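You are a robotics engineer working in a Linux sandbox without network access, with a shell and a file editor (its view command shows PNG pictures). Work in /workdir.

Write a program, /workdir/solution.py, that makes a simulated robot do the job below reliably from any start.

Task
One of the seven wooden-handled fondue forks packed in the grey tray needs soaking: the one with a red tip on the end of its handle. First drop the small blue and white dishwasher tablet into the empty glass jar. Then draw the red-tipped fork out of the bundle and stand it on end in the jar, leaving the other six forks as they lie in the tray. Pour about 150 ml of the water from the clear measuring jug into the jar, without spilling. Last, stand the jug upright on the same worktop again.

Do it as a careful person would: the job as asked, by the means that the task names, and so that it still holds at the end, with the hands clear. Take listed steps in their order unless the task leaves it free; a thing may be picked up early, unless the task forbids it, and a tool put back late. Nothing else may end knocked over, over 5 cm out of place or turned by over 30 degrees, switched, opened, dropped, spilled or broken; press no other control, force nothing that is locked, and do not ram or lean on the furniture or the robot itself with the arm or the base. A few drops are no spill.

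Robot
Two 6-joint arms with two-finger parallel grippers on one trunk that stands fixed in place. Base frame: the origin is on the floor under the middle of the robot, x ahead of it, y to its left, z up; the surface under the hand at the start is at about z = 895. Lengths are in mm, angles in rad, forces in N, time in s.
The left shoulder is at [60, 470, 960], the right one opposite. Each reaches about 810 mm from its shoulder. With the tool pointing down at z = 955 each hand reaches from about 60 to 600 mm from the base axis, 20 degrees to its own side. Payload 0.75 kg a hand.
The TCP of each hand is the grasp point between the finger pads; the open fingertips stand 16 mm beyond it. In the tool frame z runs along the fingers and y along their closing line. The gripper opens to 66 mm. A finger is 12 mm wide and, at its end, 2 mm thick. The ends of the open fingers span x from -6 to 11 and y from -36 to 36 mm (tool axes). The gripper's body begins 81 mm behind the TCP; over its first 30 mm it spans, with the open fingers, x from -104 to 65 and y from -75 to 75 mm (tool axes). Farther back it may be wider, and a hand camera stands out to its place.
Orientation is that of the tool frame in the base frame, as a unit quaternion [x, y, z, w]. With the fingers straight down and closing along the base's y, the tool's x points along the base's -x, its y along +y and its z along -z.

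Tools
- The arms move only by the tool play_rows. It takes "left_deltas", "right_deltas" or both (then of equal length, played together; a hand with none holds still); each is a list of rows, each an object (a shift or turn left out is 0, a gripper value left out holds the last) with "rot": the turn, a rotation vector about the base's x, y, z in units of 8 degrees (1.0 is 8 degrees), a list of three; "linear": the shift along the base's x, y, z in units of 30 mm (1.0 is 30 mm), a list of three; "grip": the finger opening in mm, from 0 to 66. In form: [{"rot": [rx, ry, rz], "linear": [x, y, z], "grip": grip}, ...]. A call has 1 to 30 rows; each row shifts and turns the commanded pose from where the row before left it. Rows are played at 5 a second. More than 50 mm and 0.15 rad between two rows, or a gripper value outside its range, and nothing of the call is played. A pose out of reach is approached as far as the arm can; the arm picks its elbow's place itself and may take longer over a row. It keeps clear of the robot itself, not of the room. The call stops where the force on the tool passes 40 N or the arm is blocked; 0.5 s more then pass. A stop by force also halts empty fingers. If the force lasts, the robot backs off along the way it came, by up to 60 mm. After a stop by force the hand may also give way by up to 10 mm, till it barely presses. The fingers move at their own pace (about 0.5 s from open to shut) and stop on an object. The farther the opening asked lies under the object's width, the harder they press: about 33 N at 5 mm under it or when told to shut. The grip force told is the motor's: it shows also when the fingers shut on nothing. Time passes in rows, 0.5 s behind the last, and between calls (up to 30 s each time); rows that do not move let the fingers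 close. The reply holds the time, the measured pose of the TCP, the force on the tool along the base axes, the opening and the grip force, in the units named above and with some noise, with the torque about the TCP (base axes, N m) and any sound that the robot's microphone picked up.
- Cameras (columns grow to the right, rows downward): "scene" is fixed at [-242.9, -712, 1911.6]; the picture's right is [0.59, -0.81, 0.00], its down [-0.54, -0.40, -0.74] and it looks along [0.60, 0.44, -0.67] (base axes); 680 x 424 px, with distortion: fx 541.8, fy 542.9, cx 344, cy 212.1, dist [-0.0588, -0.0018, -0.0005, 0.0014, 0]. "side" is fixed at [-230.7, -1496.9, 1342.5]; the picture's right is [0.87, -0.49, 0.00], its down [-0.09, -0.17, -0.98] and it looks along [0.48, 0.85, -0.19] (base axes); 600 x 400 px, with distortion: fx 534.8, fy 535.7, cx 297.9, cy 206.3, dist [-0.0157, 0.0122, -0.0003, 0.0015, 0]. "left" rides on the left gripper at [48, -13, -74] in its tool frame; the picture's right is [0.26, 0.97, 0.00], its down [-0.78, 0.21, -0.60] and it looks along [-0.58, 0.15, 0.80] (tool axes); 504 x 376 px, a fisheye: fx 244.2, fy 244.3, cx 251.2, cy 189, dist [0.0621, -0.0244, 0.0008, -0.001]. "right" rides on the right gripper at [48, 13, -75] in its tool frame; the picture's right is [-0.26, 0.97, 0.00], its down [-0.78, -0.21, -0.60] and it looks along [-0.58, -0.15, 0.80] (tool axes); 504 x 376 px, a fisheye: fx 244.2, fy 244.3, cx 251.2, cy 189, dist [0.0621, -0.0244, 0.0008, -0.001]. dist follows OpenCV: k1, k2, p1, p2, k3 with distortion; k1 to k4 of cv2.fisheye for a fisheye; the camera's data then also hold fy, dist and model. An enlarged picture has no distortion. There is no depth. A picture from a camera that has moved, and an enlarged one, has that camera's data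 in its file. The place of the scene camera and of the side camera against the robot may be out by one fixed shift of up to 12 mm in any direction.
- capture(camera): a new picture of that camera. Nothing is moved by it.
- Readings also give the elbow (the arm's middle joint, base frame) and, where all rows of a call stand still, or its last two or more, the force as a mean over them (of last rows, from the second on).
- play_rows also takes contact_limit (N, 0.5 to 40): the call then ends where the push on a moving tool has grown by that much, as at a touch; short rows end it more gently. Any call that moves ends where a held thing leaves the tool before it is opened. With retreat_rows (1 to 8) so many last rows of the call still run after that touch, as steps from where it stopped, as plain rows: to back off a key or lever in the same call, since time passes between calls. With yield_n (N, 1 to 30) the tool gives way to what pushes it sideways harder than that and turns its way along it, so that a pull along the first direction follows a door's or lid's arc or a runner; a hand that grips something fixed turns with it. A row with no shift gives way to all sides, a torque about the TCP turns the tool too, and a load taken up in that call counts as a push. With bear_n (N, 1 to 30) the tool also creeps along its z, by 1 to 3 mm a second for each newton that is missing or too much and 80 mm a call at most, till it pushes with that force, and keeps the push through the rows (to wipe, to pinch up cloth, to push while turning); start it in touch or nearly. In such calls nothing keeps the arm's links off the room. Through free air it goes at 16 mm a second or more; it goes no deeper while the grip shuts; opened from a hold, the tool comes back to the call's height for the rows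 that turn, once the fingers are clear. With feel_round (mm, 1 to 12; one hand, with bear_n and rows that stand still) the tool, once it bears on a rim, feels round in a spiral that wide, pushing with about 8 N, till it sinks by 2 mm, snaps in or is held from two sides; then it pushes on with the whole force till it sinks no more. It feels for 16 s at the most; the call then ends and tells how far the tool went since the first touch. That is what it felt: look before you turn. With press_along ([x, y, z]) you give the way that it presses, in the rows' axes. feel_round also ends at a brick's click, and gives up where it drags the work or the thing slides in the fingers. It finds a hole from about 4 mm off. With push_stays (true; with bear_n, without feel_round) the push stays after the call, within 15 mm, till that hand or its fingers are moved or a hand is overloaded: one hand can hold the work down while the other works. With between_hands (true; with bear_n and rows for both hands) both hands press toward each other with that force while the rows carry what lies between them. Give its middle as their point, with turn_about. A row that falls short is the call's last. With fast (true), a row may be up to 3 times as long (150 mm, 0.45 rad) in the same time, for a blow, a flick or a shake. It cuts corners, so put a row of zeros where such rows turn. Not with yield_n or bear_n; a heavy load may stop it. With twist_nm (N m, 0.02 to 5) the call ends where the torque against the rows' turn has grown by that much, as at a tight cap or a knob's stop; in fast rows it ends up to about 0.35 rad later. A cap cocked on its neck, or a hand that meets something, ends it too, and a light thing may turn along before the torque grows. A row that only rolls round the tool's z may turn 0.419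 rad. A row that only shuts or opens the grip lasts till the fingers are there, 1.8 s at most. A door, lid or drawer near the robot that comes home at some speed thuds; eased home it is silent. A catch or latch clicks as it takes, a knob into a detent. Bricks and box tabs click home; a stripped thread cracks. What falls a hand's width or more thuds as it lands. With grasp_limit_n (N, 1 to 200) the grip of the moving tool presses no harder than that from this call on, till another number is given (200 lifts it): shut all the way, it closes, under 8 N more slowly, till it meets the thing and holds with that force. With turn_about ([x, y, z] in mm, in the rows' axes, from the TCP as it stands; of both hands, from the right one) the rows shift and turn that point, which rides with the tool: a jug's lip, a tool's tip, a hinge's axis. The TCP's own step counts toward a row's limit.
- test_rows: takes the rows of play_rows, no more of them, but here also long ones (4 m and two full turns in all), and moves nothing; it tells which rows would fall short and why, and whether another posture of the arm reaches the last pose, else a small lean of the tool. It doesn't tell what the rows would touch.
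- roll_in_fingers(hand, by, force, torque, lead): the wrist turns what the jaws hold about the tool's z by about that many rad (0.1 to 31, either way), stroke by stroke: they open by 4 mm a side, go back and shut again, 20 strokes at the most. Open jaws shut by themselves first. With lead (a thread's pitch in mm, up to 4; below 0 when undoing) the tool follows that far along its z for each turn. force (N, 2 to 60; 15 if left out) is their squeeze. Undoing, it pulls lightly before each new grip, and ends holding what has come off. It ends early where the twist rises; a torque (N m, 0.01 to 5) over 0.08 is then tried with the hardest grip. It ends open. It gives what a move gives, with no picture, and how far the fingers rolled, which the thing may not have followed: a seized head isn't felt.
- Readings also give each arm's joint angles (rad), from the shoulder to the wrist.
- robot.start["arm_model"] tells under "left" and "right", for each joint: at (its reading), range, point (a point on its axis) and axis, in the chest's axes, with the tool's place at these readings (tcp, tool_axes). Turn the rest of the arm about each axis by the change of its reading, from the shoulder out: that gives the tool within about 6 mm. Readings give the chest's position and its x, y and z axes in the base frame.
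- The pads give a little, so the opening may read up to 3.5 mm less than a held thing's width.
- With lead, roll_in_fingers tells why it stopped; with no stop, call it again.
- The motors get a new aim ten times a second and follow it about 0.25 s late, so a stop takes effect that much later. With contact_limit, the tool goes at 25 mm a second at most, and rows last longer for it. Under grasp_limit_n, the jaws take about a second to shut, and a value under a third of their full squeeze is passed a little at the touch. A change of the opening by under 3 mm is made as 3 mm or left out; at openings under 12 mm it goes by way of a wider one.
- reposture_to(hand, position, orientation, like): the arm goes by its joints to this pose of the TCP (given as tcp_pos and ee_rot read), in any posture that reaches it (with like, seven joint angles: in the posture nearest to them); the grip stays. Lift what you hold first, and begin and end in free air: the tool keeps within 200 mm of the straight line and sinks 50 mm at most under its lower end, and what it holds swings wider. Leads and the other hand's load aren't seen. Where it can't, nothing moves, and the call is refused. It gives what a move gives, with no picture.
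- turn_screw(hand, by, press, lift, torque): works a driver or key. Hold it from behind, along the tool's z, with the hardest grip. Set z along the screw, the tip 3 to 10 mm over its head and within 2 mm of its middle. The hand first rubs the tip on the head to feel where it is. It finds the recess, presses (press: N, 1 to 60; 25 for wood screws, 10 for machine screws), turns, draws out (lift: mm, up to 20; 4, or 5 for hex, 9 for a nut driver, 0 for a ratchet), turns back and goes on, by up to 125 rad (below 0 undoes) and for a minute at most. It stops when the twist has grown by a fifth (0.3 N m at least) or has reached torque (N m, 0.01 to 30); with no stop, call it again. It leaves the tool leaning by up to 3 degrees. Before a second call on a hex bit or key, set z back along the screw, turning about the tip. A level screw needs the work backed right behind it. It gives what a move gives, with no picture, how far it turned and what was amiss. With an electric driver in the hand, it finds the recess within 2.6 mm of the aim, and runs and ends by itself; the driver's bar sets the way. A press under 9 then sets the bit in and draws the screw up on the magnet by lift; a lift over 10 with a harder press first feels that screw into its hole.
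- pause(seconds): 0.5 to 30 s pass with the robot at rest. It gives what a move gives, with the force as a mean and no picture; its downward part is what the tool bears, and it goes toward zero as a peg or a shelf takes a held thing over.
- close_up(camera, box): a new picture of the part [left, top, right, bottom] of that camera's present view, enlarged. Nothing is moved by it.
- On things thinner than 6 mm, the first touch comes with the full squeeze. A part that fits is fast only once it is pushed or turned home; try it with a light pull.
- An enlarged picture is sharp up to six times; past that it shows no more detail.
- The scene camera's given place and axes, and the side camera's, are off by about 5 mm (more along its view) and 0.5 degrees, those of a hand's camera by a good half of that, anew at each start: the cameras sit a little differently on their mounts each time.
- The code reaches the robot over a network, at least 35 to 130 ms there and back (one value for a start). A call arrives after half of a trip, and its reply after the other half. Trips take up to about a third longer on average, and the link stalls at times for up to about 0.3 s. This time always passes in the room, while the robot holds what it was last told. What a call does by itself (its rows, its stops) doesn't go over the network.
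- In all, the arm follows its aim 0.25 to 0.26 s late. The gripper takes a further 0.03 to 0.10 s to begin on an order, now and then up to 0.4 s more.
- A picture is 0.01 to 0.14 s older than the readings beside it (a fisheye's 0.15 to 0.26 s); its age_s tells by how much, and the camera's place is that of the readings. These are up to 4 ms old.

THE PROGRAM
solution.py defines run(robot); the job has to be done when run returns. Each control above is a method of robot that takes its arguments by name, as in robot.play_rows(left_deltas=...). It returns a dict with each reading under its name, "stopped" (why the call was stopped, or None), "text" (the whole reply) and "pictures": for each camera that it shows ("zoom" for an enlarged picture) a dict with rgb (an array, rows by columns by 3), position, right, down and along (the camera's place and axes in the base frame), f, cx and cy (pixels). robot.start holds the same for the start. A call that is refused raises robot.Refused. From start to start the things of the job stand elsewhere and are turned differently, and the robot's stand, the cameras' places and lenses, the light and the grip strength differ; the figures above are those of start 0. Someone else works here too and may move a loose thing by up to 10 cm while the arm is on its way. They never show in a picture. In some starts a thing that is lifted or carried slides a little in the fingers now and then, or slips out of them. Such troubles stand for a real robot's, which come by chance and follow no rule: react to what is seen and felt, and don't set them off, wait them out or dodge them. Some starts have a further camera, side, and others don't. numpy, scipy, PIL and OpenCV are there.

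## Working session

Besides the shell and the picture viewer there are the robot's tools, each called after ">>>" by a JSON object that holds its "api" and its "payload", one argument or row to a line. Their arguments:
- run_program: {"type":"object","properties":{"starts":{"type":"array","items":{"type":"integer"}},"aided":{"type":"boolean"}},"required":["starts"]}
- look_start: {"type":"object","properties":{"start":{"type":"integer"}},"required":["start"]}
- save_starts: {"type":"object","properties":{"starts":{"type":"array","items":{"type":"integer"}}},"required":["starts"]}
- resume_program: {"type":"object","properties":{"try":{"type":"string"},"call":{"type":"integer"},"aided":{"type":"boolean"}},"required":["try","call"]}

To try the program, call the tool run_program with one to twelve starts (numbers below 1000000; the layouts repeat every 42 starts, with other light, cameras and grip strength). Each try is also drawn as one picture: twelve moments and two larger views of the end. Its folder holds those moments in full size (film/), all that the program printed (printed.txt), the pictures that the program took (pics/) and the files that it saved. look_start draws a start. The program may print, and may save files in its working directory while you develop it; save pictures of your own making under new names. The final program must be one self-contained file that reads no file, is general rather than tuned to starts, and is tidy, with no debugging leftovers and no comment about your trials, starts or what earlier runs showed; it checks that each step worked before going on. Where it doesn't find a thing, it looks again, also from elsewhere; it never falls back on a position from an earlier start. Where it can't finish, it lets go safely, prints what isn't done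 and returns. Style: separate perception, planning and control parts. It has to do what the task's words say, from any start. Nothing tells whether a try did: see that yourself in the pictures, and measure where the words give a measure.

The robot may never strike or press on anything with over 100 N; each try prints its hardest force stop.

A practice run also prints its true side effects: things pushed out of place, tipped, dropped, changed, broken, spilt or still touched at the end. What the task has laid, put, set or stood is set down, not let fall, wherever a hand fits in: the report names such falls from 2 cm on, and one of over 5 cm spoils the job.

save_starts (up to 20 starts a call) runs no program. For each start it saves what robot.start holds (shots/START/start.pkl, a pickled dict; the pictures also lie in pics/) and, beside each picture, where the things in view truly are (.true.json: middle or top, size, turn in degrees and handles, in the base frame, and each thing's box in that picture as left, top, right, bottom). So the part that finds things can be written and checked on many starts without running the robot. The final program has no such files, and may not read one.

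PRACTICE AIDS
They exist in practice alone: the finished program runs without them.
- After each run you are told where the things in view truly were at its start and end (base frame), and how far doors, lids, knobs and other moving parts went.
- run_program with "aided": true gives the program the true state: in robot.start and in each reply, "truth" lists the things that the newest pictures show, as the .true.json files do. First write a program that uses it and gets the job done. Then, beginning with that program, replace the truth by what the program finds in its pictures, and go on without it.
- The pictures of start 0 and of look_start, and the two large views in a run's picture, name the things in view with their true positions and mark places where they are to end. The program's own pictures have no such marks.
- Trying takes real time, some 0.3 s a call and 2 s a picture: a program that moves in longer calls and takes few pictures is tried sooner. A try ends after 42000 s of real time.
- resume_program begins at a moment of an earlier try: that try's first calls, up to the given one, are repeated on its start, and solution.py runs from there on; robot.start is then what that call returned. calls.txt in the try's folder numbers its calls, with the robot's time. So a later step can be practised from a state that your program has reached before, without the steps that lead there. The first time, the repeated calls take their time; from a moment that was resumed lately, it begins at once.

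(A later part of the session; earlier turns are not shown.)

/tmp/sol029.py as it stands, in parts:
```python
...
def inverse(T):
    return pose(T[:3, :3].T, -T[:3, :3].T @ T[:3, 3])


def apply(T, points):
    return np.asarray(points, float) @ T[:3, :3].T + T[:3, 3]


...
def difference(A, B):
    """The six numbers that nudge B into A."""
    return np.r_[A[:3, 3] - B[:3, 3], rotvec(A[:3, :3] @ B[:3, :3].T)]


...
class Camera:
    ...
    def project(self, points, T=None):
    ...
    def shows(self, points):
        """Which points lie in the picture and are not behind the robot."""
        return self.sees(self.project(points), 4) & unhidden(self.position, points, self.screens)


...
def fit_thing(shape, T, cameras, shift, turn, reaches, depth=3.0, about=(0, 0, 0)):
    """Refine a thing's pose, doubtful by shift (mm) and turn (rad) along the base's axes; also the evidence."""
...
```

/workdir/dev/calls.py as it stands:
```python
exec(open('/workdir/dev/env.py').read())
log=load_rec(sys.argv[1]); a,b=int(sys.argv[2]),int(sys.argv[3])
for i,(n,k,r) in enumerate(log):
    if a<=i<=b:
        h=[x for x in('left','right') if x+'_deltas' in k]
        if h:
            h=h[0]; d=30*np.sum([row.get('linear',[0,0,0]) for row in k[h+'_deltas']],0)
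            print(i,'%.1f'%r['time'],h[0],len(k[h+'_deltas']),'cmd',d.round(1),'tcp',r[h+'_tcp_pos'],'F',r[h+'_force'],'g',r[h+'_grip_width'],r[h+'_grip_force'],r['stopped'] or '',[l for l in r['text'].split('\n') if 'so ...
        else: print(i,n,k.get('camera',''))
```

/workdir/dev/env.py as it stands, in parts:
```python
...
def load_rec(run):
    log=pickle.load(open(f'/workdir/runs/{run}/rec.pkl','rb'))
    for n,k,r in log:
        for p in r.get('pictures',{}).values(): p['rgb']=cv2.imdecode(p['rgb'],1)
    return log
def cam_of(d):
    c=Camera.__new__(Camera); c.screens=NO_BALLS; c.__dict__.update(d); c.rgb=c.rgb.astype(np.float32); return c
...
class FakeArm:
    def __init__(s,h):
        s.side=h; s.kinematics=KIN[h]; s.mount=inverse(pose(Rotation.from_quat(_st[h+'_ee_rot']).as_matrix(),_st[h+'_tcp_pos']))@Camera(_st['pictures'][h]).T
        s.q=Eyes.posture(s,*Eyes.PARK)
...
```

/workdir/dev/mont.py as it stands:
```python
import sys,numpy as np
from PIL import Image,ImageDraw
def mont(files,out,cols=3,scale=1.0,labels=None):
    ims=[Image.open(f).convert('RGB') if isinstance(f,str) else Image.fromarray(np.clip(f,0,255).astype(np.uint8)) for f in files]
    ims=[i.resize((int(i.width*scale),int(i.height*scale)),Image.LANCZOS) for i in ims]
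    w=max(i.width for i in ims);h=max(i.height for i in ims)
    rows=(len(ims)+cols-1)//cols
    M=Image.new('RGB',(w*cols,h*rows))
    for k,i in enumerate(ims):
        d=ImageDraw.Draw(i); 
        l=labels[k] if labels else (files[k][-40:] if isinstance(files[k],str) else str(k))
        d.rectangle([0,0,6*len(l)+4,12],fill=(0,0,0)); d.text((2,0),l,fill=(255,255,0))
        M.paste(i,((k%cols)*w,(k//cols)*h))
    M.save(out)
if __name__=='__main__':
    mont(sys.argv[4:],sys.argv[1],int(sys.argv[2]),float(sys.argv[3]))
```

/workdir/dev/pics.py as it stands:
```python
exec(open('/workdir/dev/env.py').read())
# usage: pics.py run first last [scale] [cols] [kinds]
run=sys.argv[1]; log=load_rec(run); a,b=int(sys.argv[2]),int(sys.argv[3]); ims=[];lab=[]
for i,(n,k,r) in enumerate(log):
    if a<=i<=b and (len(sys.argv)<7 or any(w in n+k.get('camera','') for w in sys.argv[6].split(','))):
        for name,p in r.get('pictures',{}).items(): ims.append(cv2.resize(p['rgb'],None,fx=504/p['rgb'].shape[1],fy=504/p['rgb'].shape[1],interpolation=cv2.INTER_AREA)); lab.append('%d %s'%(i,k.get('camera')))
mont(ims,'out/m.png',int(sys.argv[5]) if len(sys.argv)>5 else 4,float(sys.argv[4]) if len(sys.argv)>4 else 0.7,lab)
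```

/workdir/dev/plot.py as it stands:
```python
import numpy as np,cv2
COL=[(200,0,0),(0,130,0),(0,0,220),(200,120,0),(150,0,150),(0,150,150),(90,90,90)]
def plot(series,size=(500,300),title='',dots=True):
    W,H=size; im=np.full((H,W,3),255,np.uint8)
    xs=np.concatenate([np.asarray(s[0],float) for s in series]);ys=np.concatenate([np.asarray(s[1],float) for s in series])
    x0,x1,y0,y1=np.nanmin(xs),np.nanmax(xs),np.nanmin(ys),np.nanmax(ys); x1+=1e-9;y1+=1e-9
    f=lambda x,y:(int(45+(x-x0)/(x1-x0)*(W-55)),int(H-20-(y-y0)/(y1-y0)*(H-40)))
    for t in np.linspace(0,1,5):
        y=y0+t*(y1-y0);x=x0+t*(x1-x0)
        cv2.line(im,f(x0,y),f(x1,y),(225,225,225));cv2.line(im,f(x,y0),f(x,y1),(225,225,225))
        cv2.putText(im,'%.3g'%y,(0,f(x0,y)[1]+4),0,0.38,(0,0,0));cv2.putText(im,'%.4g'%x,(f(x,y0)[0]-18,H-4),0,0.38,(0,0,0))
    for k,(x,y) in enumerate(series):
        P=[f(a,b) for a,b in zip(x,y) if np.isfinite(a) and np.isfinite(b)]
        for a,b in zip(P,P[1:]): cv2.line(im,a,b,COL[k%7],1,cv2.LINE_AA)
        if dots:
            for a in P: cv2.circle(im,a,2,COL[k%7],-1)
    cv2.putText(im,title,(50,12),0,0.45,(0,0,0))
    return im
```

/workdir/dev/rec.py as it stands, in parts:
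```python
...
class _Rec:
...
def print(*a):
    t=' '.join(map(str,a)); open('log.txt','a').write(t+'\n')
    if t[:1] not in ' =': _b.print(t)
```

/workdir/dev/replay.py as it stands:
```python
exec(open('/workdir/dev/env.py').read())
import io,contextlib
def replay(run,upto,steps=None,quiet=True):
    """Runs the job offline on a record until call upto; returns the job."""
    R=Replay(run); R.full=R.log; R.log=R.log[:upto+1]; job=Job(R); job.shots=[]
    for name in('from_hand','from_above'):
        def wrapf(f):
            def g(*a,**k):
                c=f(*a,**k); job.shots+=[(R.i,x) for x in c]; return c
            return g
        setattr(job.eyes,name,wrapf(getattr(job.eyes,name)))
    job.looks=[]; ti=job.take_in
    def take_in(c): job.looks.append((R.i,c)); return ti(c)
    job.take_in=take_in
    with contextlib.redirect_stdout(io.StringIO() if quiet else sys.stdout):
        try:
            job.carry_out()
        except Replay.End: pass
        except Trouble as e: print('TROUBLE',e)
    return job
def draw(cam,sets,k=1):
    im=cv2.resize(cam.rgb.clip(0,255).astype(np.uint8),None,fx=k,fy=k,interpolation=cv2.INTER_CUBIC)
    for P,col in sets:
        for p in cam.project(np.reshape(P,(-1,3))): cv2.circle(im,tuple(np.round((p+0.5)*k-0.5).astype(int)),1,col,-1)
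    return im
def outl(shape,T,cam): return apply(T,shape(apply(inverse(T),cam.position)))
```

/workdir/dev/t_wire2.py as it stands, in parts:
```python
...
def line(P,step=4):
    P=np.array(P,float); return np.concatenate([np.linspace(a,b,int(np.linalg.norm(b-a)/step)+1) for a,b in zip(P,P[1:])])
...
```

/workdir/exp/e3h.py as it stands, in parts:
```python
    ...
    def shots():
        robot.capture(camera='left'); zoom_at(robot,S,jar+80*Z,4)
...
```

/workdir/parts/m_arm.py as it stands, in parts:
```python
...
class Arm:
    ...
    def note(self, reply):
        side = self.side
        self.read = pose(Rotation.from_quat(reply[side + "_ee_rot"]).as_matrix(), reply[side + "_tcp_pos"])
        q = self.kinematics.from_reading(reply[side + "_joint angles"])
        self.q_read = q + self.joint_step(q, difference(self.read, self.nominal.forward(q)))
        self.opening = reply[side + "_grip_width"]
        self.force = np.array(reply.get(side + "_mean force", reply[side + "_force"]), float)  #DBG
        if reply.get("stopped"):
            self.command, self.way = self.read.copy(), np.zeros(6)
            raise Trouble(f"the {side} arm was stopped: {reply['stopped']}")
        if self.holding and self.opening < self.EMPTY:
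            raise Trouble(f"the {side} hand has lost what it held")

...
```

View /workdir/out/m.png

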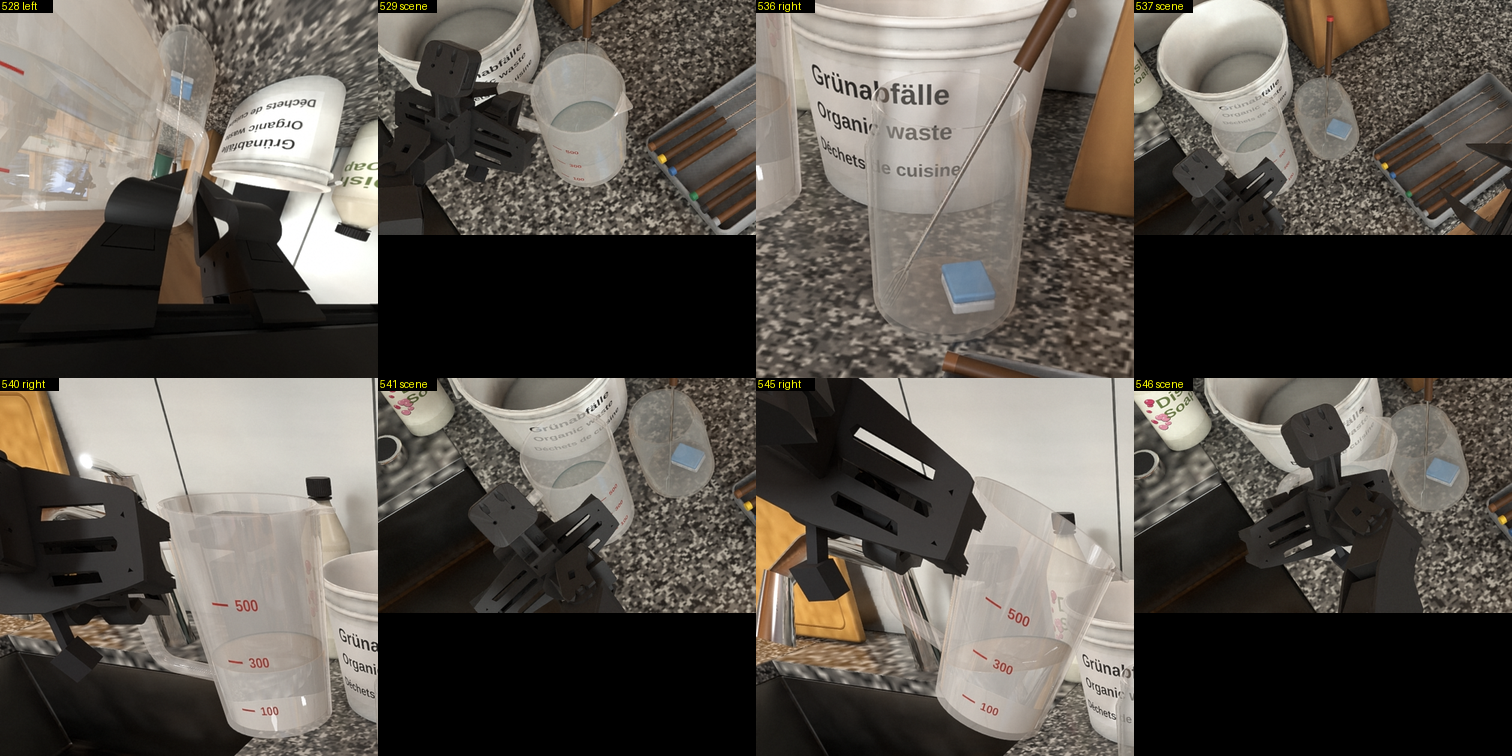

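```bash
cd /workdir; export OMP_NUM_THREADS=1; cat >> dev/rec.py <<'E'
_SHOTS=[]
def _pack(c): return dict(c.__dict__,rgb=cv2.imencode('.png',c.rgb.clip(0,255).round().astype(np.uint8))[1])
def _spy(name):
    f=globals()[name]
    def g(*a,**k):
        r=f(*a,**k); cams=next(x for x in a if isinstance(x,list) and x and isinstance(x[0],Camera))
        _SHOTS.append(dict(i=len(_R[0].log),fn=name,cams=[_pack(c) for c in cams],args=[x.__name__ if callable(x) else x for x in a if not isinstance(x,list)],kw=k,res=r)); return r
    globals()[name]=g
for _n in ('find_vessels','refind_vessel','held_jug','held_fork'): _spy(_n)
_R=[]; _init=_Rec.__init__
def _i(s,*a): _R.append(s); _init(s,*a)
_Rec.__init__=_i
_run2=run
def run(robot):
    try: _run2(robot)
    finally: _pickle.dump(_SHOTS,open('spy.pkl','wb'))
E
cat >> dev/env.py <<'E'
def spy(run,*fns):
    for s in pickle.load(open(f'/workdir/runs/{run}/spy.pkl','rb')):
        if not fns or s['fn'] in fns:
            s['cams']=[cam_of(dict(d,rgb=cv2.imdecode(d['rgb'],1))) for d in s['cams']]; yield s
def lines(c,sets):
    im=np.ascontiguousarray(c.rgb.clip(0,255).astype(np.uint8))
    for shape,T,col in sets:
        P=apply(T,shape(apply(inverse(T),c.position))); v=c.shows(P.mean(1))
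        for a,b in c.project(P[v]): cv2.line(im,tuple(np.round(a*16).astype(int)),tuple(np.round((a+(b-a)*0.5)*16).astype(int)),col,1,cv2.LINE_AA,4)
    return im
E
cat > dev/t1.py <<'E'
exec(open('/workdir/dev/replay.py').read())
ims=[];lab=[]
for run in ['029_start1051','029_start1054']:
    S=pickle.load(open(f'/workdir/runs/{run}/shots.pkl','rb'))
    for k,s in enumerate(S):
        if s['fn']!='look_at_jug': continue
        cams=[cam_of(s['cams'][-1])]+[cam_of(d) for d in S[k+1]['cams']]; L=s['load']; J=L['tool']@inverse(L['grasp'])
        fit=lambda cs:fit_thing(jug_outline,J,cs,2.5,0.08,(10,5,2),about=L['grasp'][:3,3])
        T,e=fit(cams); print(run,s['i'],round(e,2),[(round(fit([c])[1],2),c.shows(outl(jug_outline,J,c).mean(1)).mean().round(2)) for c in cams],(difference(T,J)*[1,1,1,57,57,57]).round())
        if s['i'] in(202,545):
            for c in cams: ims.append(lines(c,[(jug_outline,J,(0,255,0)),(jug_outline,T,(255,0,0))])); lab.append(str(s['i']))
mont(ims,'out/m.png',2,1,lab)
E
python3 dev/t1.py
```

```text
029_start1051 202 0.72 [(0.67, np.float64(0.67)), (0.83, np.float64(0.77))] [ 3.  1. -3.  2.  2.  6.]
029_start1054 214 1.29 [(1.21, np.float64(0.82)), (1.38, np.float64(0.32))] [ 6.  0.  4.  1. -3. -3.]
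029_start1054 528 1.1 [(0.99, np.float64(0.43)), (1.46, np.float64(0.92))] [-1.  6. -1.  1.  1. -2.]
029_start1054 540 1.23 [(1.02, np.float64(0.82)), (1.21, np.float64(0.65))] [ 2.  3. -7.  1.  1.  1.]
029_start1054 545 0.99 [(1.06, np.float64(0.78)), (1.06, np.float64(0.42))] [-0. -4.  3. -0. -2.  3.]
```

View /workdir/out/m.png

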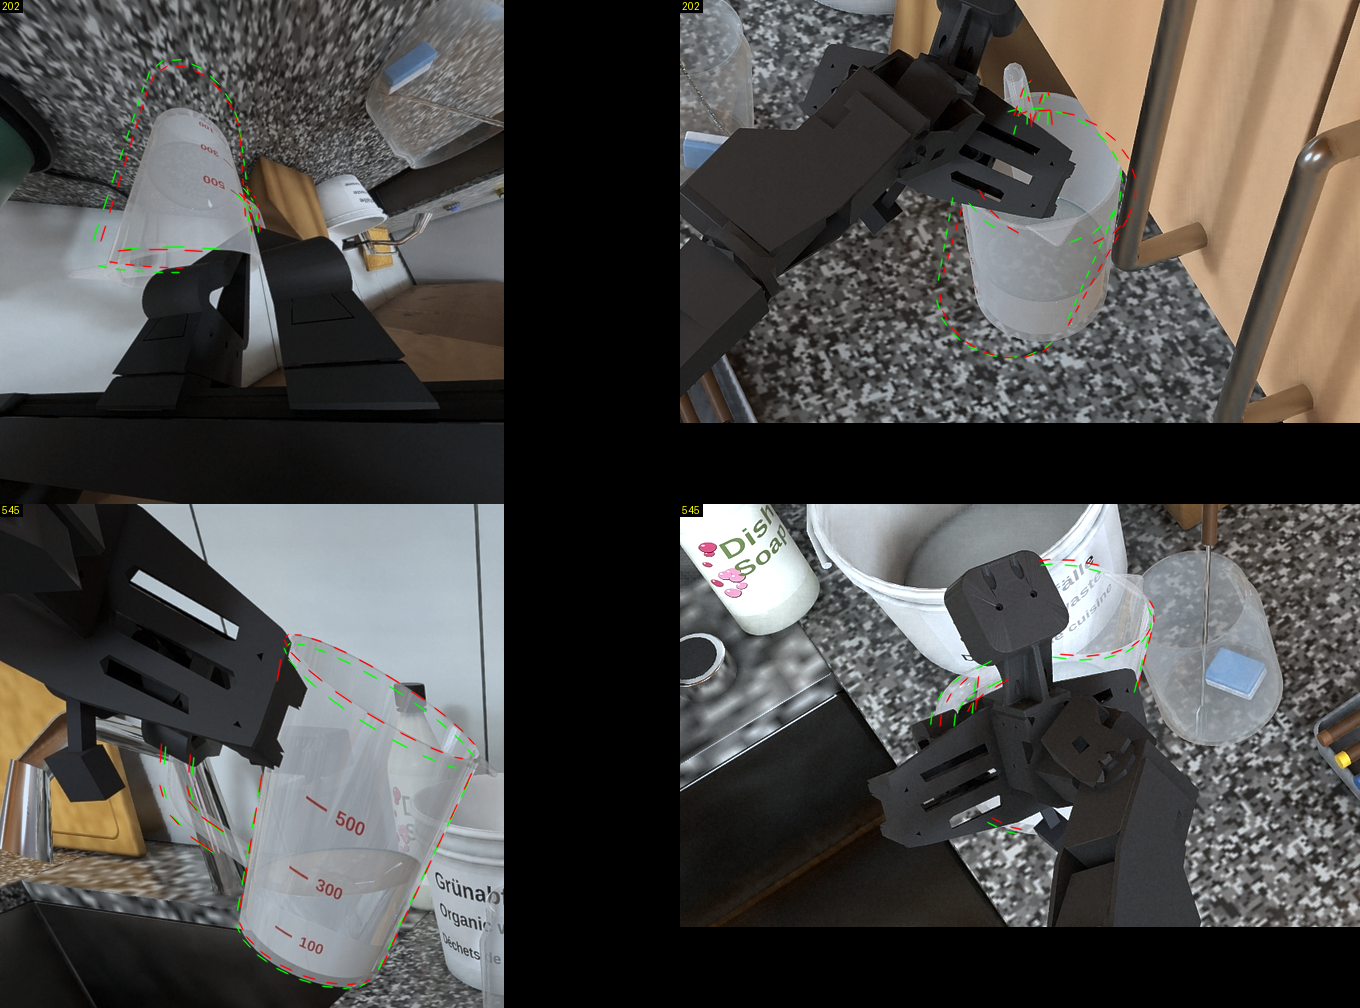

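```bash
cd /workdir; export OMP_NUM_THREADS=1; python3 dev/calls.py 029_start1051 183 203 | cut -c1-170; python3 dev/pics.py 029_start1051 183 203 0.75 4 close_up
```

```text
183 close_up right
184 close_up scene
185 384.9 r 6 cmd [ 9.4 -3.2 -0.2] tcp [571.7, -220.9, 1071.3] F [-16.5, -6.9, -4.2] g 30.0 0.1  
186 385.9 r 2 cmd [ 2.4 -0.2 -3.7] tcp [575.0, -221.2, 1068.7] F [-13.3, -4.8, -4.3] g 30.0 0.1  
187 387.7 r 6 cmd [ 6.2  6.1 -8.7] tcp [582.4, -218.2, 1058.4] F [-15.3, -6.5, -5.0] g 30.0 0.0  
188 389.5 r 6 cmd [ 5.3  6.4 -8.8] tcp [587.2, -210.2, 1050.3] F [-16.0, -7.9, -4.7] g 30.0 0.0  
189 390.5 r 2 cmd [ 2.8 -2.2 -2.9] tcp [588.7, -209.5, 1047.8] F [-14.6, -5.2, -2.8] g 30.0 0.0  
190 pause 
191 capture right
192 close_up right
193 close_up scene
194 393.8 r 6 cmd [ 5.6  5.  -9.7] tcp [595.4, -207.9, 1037.7] F [-15.6, -7.0, -2.9] g 30.0 0.0  
195 395.6 r 6 cmd [ 6.1  5.7 -8.7] tcp [602.1, -203.2, 1029.2] F [-17.7, -8.6, -4.6] g 30.0 0.1  
196 396.6 r 2 cmd [ 2.6  3.8 -4.8] tcp [604.9, -198.6, 1024.4] F [-18.1, -8.3, -3.0] g 30.0 0.0  
197 397.8 r 2 cmd [0 0 0] tcp [605.1, -198.1, 1024.6] F [-11.9, -5.8, 0.6] g 7.2 28.8  
198 400.0 r 8 cmd [-5.  -5.7 50.6] tcp [603.6, -199.4, 1041.5] F [1.3, 1.0, -11.8] g 4.3 28.9  
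199 402.7 r 10 cmd [ 2.1  5.6 38.5] tcp [603.6, -197.8, 1104.7] F [-15.0, -7.8, -9.4] g 4.3 29.2  
200 pause 
201 capture right
202 close_up right
203 close_up scene
```

View /workdir/out/m.png

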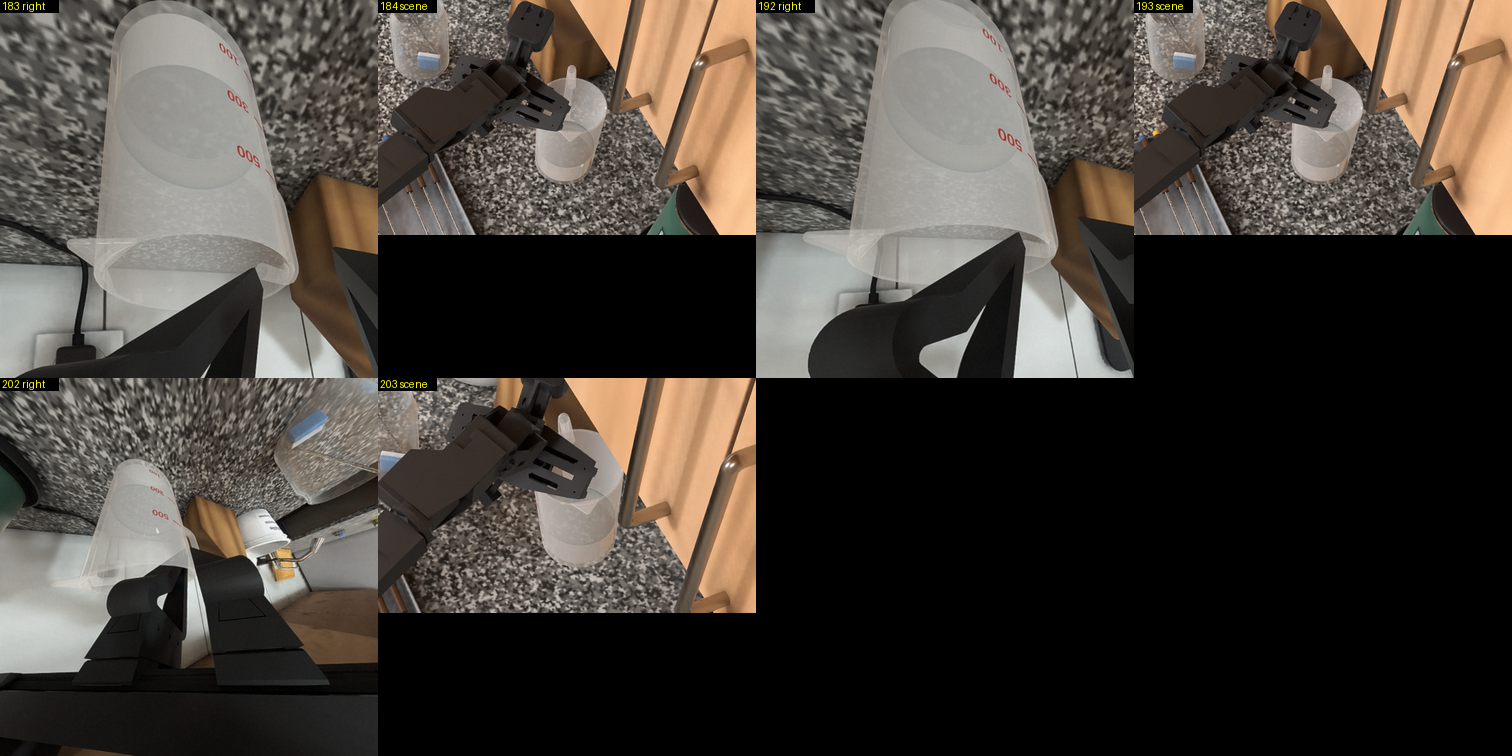

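```bash
cd /workdir; for s in 1058 1061 1050 1057; do echo "#### $s"; grep -v "shares\|votes\|levels\|refind" runs/029_start$s/log.txt | sed -n '/fill_jar/,$p' | cut -c1-110; done; echo "#### 1053";  grep -v "shares\|votes\|levels\|refind" runs/029_start1053/log.txt | head -14 | cut -c1-130
```

```text
#### 1058
== fill_jar [189]
   pour left [-87.  -8.  78.] 15
      opening [7.4, 7.1, 7.1]
      held 1.13 1 [-3  3 -1  1  1  0] tilt 6.2
While pouring the water: the left arm was stopped: stopped in row 6 (left hand): the force on the tool passed 
   at [216]
   put down [539.  90.] 0.7
   found [None, [692.0, 243.0], [519.0, 229.0], [538.0, 90.0]] 80 in jar False True water 232
== fill_jar [264]
   pour left [-87.  -8.  78.] 15
      opening [7.6, 7.4, 8.1]
      held 1.13 1 [-2  6 -4  4  2 -3] tilt 7.5
      held 1.43 1 [-2 -5 -5  0  0  0] tilt 0.9
      held 1.16 1 [0 1 4 0 0 1] tilt 29.5
      held 1.23 1 [0 1 0 0 0 0] tilt 49.7
      held 1.29 1 [ 0  1  0  1  0 -1] tilt 57.4
   water 232 ready 57.9 end 78.7 [322]
   read tilt 78.9 lip [-7.  -1.8 15.2]
      held 1.36 1 [ 2 -2  2  1 -1 -1] tilt 0.8
   put down [539.  90.] 5.5
   found [None, [691.0, 243.0], [519.0, 229.0], [539.0, 91.0]] 82 in jar False True water 94
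Done: the tablet and the fork are in the jar, with about 138 ml of water.
#### 1061
== fill_jar [196]
   restage right [-88.   7.  76.] [476. -63.] 0
      opening [11.5, 11.3, 11.4]
      held 1.07 99 [-5 23 -3  0  1 15] tilt 7.2
   put down [476. -63.] 0.2
   found [None, [663.0, 308.0], [472.0, 120.0], [478.0, -61.0]] -12 in jar True True water 221
== fill_jar [267]
   pour left [-86.  -7.  76.] 45
      opening [8.3, 8.1, 8.1]
      held 1.35 1 [-3  3 -3  1  2  1] tilt 7.2
While pouring the water: the left arm was stopped: stopped in row 18 (left hand): the force on the tool passed
   at [291]
   put down [476. -93.] 0.5
   found [None, [660.0, 306.0], [472.0, 120.0], [474.0, -93.0]] -15 in jar True True water 221
== fill_jar [341]
   pour left [-86.  -7.  76.] 45
      opening [8.2, 8.0, 8.0]
      held 1.16 1 [-4  4 -4  3  3  0] tilt 8.3
      held 1.29 1 [-4  6  2  3  1 -1] tilt 3.3
      held 1.31 1 [-1 -2 -4  0  0  0] tilt 29.8
      held 1.26 1 [ 1  0 -1  0  0  0] tilt 49.9
      held 1.24 1 [ 0  0  0  0  0 -1] tilt 58.3
While pouring the water: the jar has been moved.
   at [400]
   put down [476. -93.] 0.9
   found [None, [660.0, 305.0], [472.0, 120.0], [479.0, -92.0]] -18 in jar True True water 221
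== fill_jar [456]
   pour left [-86.  -7.  76.] 45
      opening [8.3, 8.1, 8.1]
      held 1.16 1 [-3  1 -1  0  2  1] tilt 6.7
      held 1.31 1 [-5  4  4  1  1  1] tilt 0.8
      held 1.23 1 [-1 -1 -4  0  0  0] tilt 29.8
      held 1.29 1 [ 2  0 -1  0 -1  0] tilt 49.3
      held 1.17 1 [ 0  0 -1  0  0  2] tilt 58.0
   water 221 ready 58.6 end 79.7 [514]
   read tilt 79.3 lip [-5.2 -6.6 21.7]
      held 1.29 1 [-1  0  4  0  0 -2] tilt 2.6
   put down [476. -93.] -0.7
   found [None, [662.0, 307.0], [472.0, 120.0], [481.0, -95.0]] -16 in jar True True water 82
Done: the tablet and the fork are in the jar, with about 139 ml of water.
#### 1050
== fill_jar [183]
   restage right [ -6. -46. 128.] [397.   9.] -60
      opening [6.0, 4.9, 4.9]
      held 1.1 1 [-7  7  2  3  1  4] tilt 2.7
   put down [397.   9.] 0.5
   found [None, [532.0, -106.0], [395.0, 154.0], [396.0, 9.0]] -58 in jar True True water 210
== fill_jar [252]
   pour left [-87.   8.  78.] 285
      opening [8.2, 8.0, 8.0]
      held 1.17 1 [-4 -3 -3  0  2 -1] tilt 7.4
      held 1.37 1 [-1  1 -1 -1  0  1] tilt 1.6
      held 1.21 1 [ 1 -1  2  0  0  0] tilt 29.7
      held 1.14 1 [ 1 -1  0  0 -1  2] tilt 50.3
      held 1.05 99 [ 1  0  0  0  0 -2] tilt 59.6
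   water 210 ready 59.3 end 80.7 [312]
   read tilt 80.0 lip [-0.3  8.7 20.6]
      held 1.36 1 [-1  2  1  0  1  1] tilt 0.9
   put down [517.   9.] 0.7
   found [None, [533.0, -106.0], [395.0, 154.0], [519.0, 12.0]] -147 in jar True True water 63
Done: the tablet and the fork are in the jar, with about 147 ml of water.
#### 1057
== fill_jar [181]
   restage right [ 14. -44. 128.] [383.  -8.] -100
      opening [4.4, 4.4, 4.4]
      held 1.07 99 [-7 10  6  6  3  3] tilt 1.9
   put down [383.  -8.] -0.4
   found [None, [561.0, -128.0], [479.0, 104.0], [385.0, -9.0]] -98 in jar True True water 205
== fill_jar [245]
   pour left [-88.   7.  76.] 270
      opening [11.5, 11.5, 11.5]
      held 1.17 99 [-1 17  8 -2 -3 11] tilt 2.7
      held 1.26 1 [-2  2 -3 -1  3  0] tilt 2.3
      held 1.22 1 [ 0 -1 -1  0 -1  0] tilt 28.2
      held 1.25 1 [ 0  1  1  1  0 -1] tilt 51.9
      held 1.26 1 [ 0 -1  0 -1  0 -3] tilt 59.2
   water 205 ready 59.7 end 81.2 [301]
   read tilt 80.5 lip [ 0.4  8.9 18.8]
      held 1.36 1 [ 3 -2 -2  0  0 -5] tilt 0.3
   put down [383.  -8.] 0.2
   found [None, [561.0, -128.0], [479.0, 104.0], [381.0, -7.0]] -97 in jar False True water 62
Done: the tablet and the fork are in the jar, with about 144 ml of water.
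#### 1053
   found [[295.0, 118.0], [320.0, 30.0], [477.0, 43.0], [486.0, -140.0]] -81 in jar False False water 213
== drop_tablet [27]
While dropping the tablet into the jar: the tablet has been moved.
   at [32]
   found [[387.0, 108.0], [319.0, 30.0], [478.0, 43.0], [486.0, -141.0]] -81 in jar False False water 211
== drop_tablet [69]
   tablet left 26.0 [-4.3  0.9]
   tablet left 26.0 [ 3.4 -3.4]
      opening [25.5, 25.5, 25.0]
While dropping the tablet into the jar: the left arm was stopped: stopped in row 12 (left hand): the held thing left the tool; the
   at [88]
   found [[347.0, -202.0], [319.0, 30.0], [477.0, 43.0], [486.0, -140.0]] -81 in jar False False water 211
== drop_tablet [128]
While dropping the tablet into the jar: the tablet is out of reach.
```

```bash
cd /workdir; export OMP_NUM_THREADS=1; python3 dev/calls.py 029_start1053 84 89 | cut -c1-200; echo; python3 dev/calls.py 029_start1058 208 217 | cut -c1-200;echo; python3 dev/calls.py 029_start1061 284 292 | cut -c1-200; grep -B4 "jar has been" runs/029_start1061/log.txt; python3 - <<'E'
exec(open('dev/env.py').read())
for run,i,h in (('029_start1058',215,'left'),('029_start1061',290,'left'),('029_start1053',87,'left')):
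    log=pickle.load(open(f'runs/{run}/rec.pkl','rb'))
    for j in (i-1,i):
        r=log[j][2]
        if h+'_joint angles' in r: print(run,j,np.array(r[h+'_joint angles']).round(2),r[h+'_force'],r[h+'_moment'],r[h+'_tcp_pos'])
    print(log[i][2]['text'][:330].replace('\n',' | '))
    p=np.array(log[i-1][2].get(h+'_tcp_pos',[0,0,0])); print((p+np.cumsum([30*np.array(w.get('linear',[0,0,0])) for w in log[i][1][h+'_deltas']],0)).round()[::3].tolist())
E
```

```text
84 195.1 l 2 cmd [0 0 0] tcp [391.1, 108.4, 916.8] F [-10.1, 10.9, 0.3] g 25.5 12.3  
85 197.3 l 8 cmd [-3.5 -0.5 38.1] tcp [388.8, 108.7, 936.5] F [-0.4, 1.6, -10.8] g 25.5 12.1  
86 199.9 l 10 cmd [-0.5  4.1 66.1] tcp [389.0, 108.7, 1001.9] F [-1.7, -0.3, -10.0] g 25.0 15.4  
87 203.1 l 21 cmd [ 93.4 -63.4  66.8] tcp [381.5, 7.3, 1148.0] F [13.1, -16.5, 6.3] g 8.6 0.1 stopped in row 12 (left hand): the held thing left the tool; the commanded pose is now the measured one ['
88 pause 
89 pause 

208 410.9 l 2 cmd [0 0 0] tcp [539.6, 13.6, 969.9] F [-9.4, 14.3, 1.1] g 7.4 32.9  
209 413.1 l 8 cmd [-2.7  1.6 52.9] tcp [539.1, 13.5, 983.4] F [1.3, -1.0, -12.6] g 7.1 32.9  
210 415.6 l 10 cmd [-8.1  1.1 68.9] tcp [533.3, 10.5, 1052.7] F [0.9, -0.5, -12.3] g 7.1 33.3  
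211 pause 
212 capture left
213 close_up left
214 close_up scene
215 418.9 l 18 cmd [-197.5   96.8   44.1] tcp [512.9, 9.6, 1030.8] F [-12.2, 20.2, -7.6] g 7.1 33.0 stopped in row 6 (left hand): the force on the tool passed its limit at 40 N (the readings are from 
216 pause 
217 pause 

284 550.5 l 8 cmd [-1.8  2.2 51.1] tcp [387.5, -50.1, 982.3] F [1.3, -1.6, -12.5] g 8.1 32.9  
285 553.1 l 10 cmd [ 1.7  5.2 69.3] tcp [391.3, -51.0, 1051.1] F [0.3, -0.5, -12.5] g 8.1 33.2  
286 pause 
287 capture left
288 close_up left
289 close_up scene
290 558.7 l 24 cmd [-63.4  19.5 -10. ] tcp [365.4, -133.8, 1050.1] F [-10.3, 27.1, -10.2] g 8.1 32.6 stopped in row 18 (left hand): the force on the tool passed its limit at 40 N (the readings are fro
291 pause 
292 pause 
      held 1.31 1 [-1 -2 -4  0  0  0] tilt 29.8
      held 1.26 1 [ 1  0 -1  0  0  0] tilt 49.9
      held 1.24 1 [ 0  0  0  0  0 -1] tilt 58.3
      refind [(1.05, [-2.2, 7.2]), (0.99, [-0.0, -0.4])]
While pouring the water: the jar has been moved.
029_start1058 215 [ 0.99  0.62  0.    1.06 -0.91  0.9   1.13] [-12.2, 20.2, -7.6] [-0.35, -0.23, -0.22] [512.9, 9.6, 1030.8]
time: 418.9 | left_tcp_pos: [512.9, 9.6, 1030.8] | left_ee_rot: [0.103, 0.872, -0.02, 0.478] | left_force: [-12.2, 20.2, -7.6] | left_moment: [-0.35, -0.23, -0.22] | left_grip_width: 7.1 | left_grip_force: 33.0 | left_joint angles: [0.986, 0.616, 0.0, 1.059, -0.911, 0.899, 1.131] | left_elbow: [182.0, 285.0, 1170.2] | right_tcp_pos: [166.9, -689.
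[[3.0, -5.0, -33.0], [-18.0, -1.0, -9.0], [-68.0, 23.0, 5.0], [-131.0, 59.0, 25.0], [-173.0, 83.0, 37.0], [-195.0, 95.0, 43.0]]
029_start1061 290 [ 1.19  0.67  0.    0.83 -0.42  0.85  0.34] [-10.3, 27.1, -10.2] [-0.46, -0.03, -0.11] [365.4, -133.8, 1050.1]
time: 558.7 | left_tcp_pos: [365.4, -133.8, 1050.1] | left_ee_rot: [0.432, 0.796, -0.12, 0.407] | left_force: [-10.3, 27.1, -10.2] | left_moment: [-0.46, -0.03, -0.11] | left_grip_width: 8.1 | left_grip_force: 32.6 | left_joint angles: [1.194, 0.674, 0.0, 0.827, -0.419, 0.852, 0.344] | left_elbow: [146.0, 253.0, 1157.0] | right_tcp_pos: [160.7, -
[[-6.0, -1.0, -7.0], [-14.0, -9.0, -6.0], [-15.0, -39.0, -28.0], [-17.0, -61.0, -22.0], [-16.0, -87.0, -13.0], [-23.0, -83.0, 16.0], [-43.0, -36.0, 4.0], [-61.0, 14.0, -9.0]]
029_start1053 86 [ 0.85  0.13  0.    1.7  -0.06  0.78  0.19] [-1.7, -0.3, -10.0] [-0.15, -0.27, 0.01] [389.0, 108.7, 1001.9]
029_start1053 87 [0.92 0.12 0.   1.43 0.25 0.6  0.68] [13.1, -16.5, 6.3] [0.33, 0.08, -0.08] [381.5, 7.3, 1148.0]
time: 203.1 | left_tcp_pos: [381.5, 7.3, 1148.0] | left_ee_rot: [0.045, 0.875, -0.412, 0.248] | left_force: [13.1, -16.5, 6.3] | left_moment: [0.33, 0.08, -0.08] | left_grip_width: 8.6 | left_grip_force: 0.1 | left_joint angles: [0.915, 0.124, 0.0, 1.431, 0.251, 0.604, 0.679] | left_elbow: [119.0, 394.2, 1249.8] | right_tcp_pos: [167.3, -697.1, 1
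[[388.0, 103.0, 1007.0], [384.0, 74.0, 1044.0], [377.0, 40.0, 1100.0], [366.0, 14.0, 1160.0], [408.0, 15.0, 1120.0], [448.0, 29.0, 1092.0], [479.0, 43.0, 1071.0]]
```

```bash
cd /workdir && wc -l parts/*.py dev/*.py
```

```text
   256 parts/a_geometry.py
    83 parts/b_outline.py
   202 parts/c_worktop.py
   328 parts/d_things.py
    48 parts/e_water.py
   168 parts/f_space.py
   324 parts/g_plans.py
    56 parts/h_posts.py
   160 parts/m_arm.py
   123 parts/n_eyes.py
   419 parts/p_job.py
     9 dev/calls.py
    64 dev/env.py
    16 dev/mont.py
    28 dev/old_replay.py
     7 dev/pics.py
    18 dev/plot.py
    61 dev/rec.py
    26 dev/replay.py
    14 dev/sub.py
    16 dev/summ.py
    14 dev/summ2.py
    12 dev/t1.py
    45 dev/t_ba.py
    22 dev/t_band.py
    15 dev/t_cab.py
    32 dev/t_cal.py
    15 dev/t_find.py
    29 dev/t_fing.py
    39 dev/t_fing2.py
    35 dev/t_fric.py
    20 dev/t_grain.py
    13 dev/t_hand.py
    11 dev/t_kin.py
    37 dev/t_lag.py
    66 dev/t_loc.py
    18 dev/t_lv0.py
    18 dev/t_lv1.py
    17 dev/t_lv2.py
    26 dev/t_lv3.py
    34 dev/t_model.py
    15 dev/t_model2.py
    18 dev/t_model3.py
    23 dev/t_model4.py
     8 dev/t_p2.py
    17 dev/t_plan.py
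    19 dev/t_post.py
    22 dev/t_prof.py
     9 dev/t_survey.py
    23 dev/t_true.py
    13 dev/t_v.py
    13 dev/t_w.py
    24 dev/t_wire.py
    19 dev/t_wire2.py
  3167 total
```

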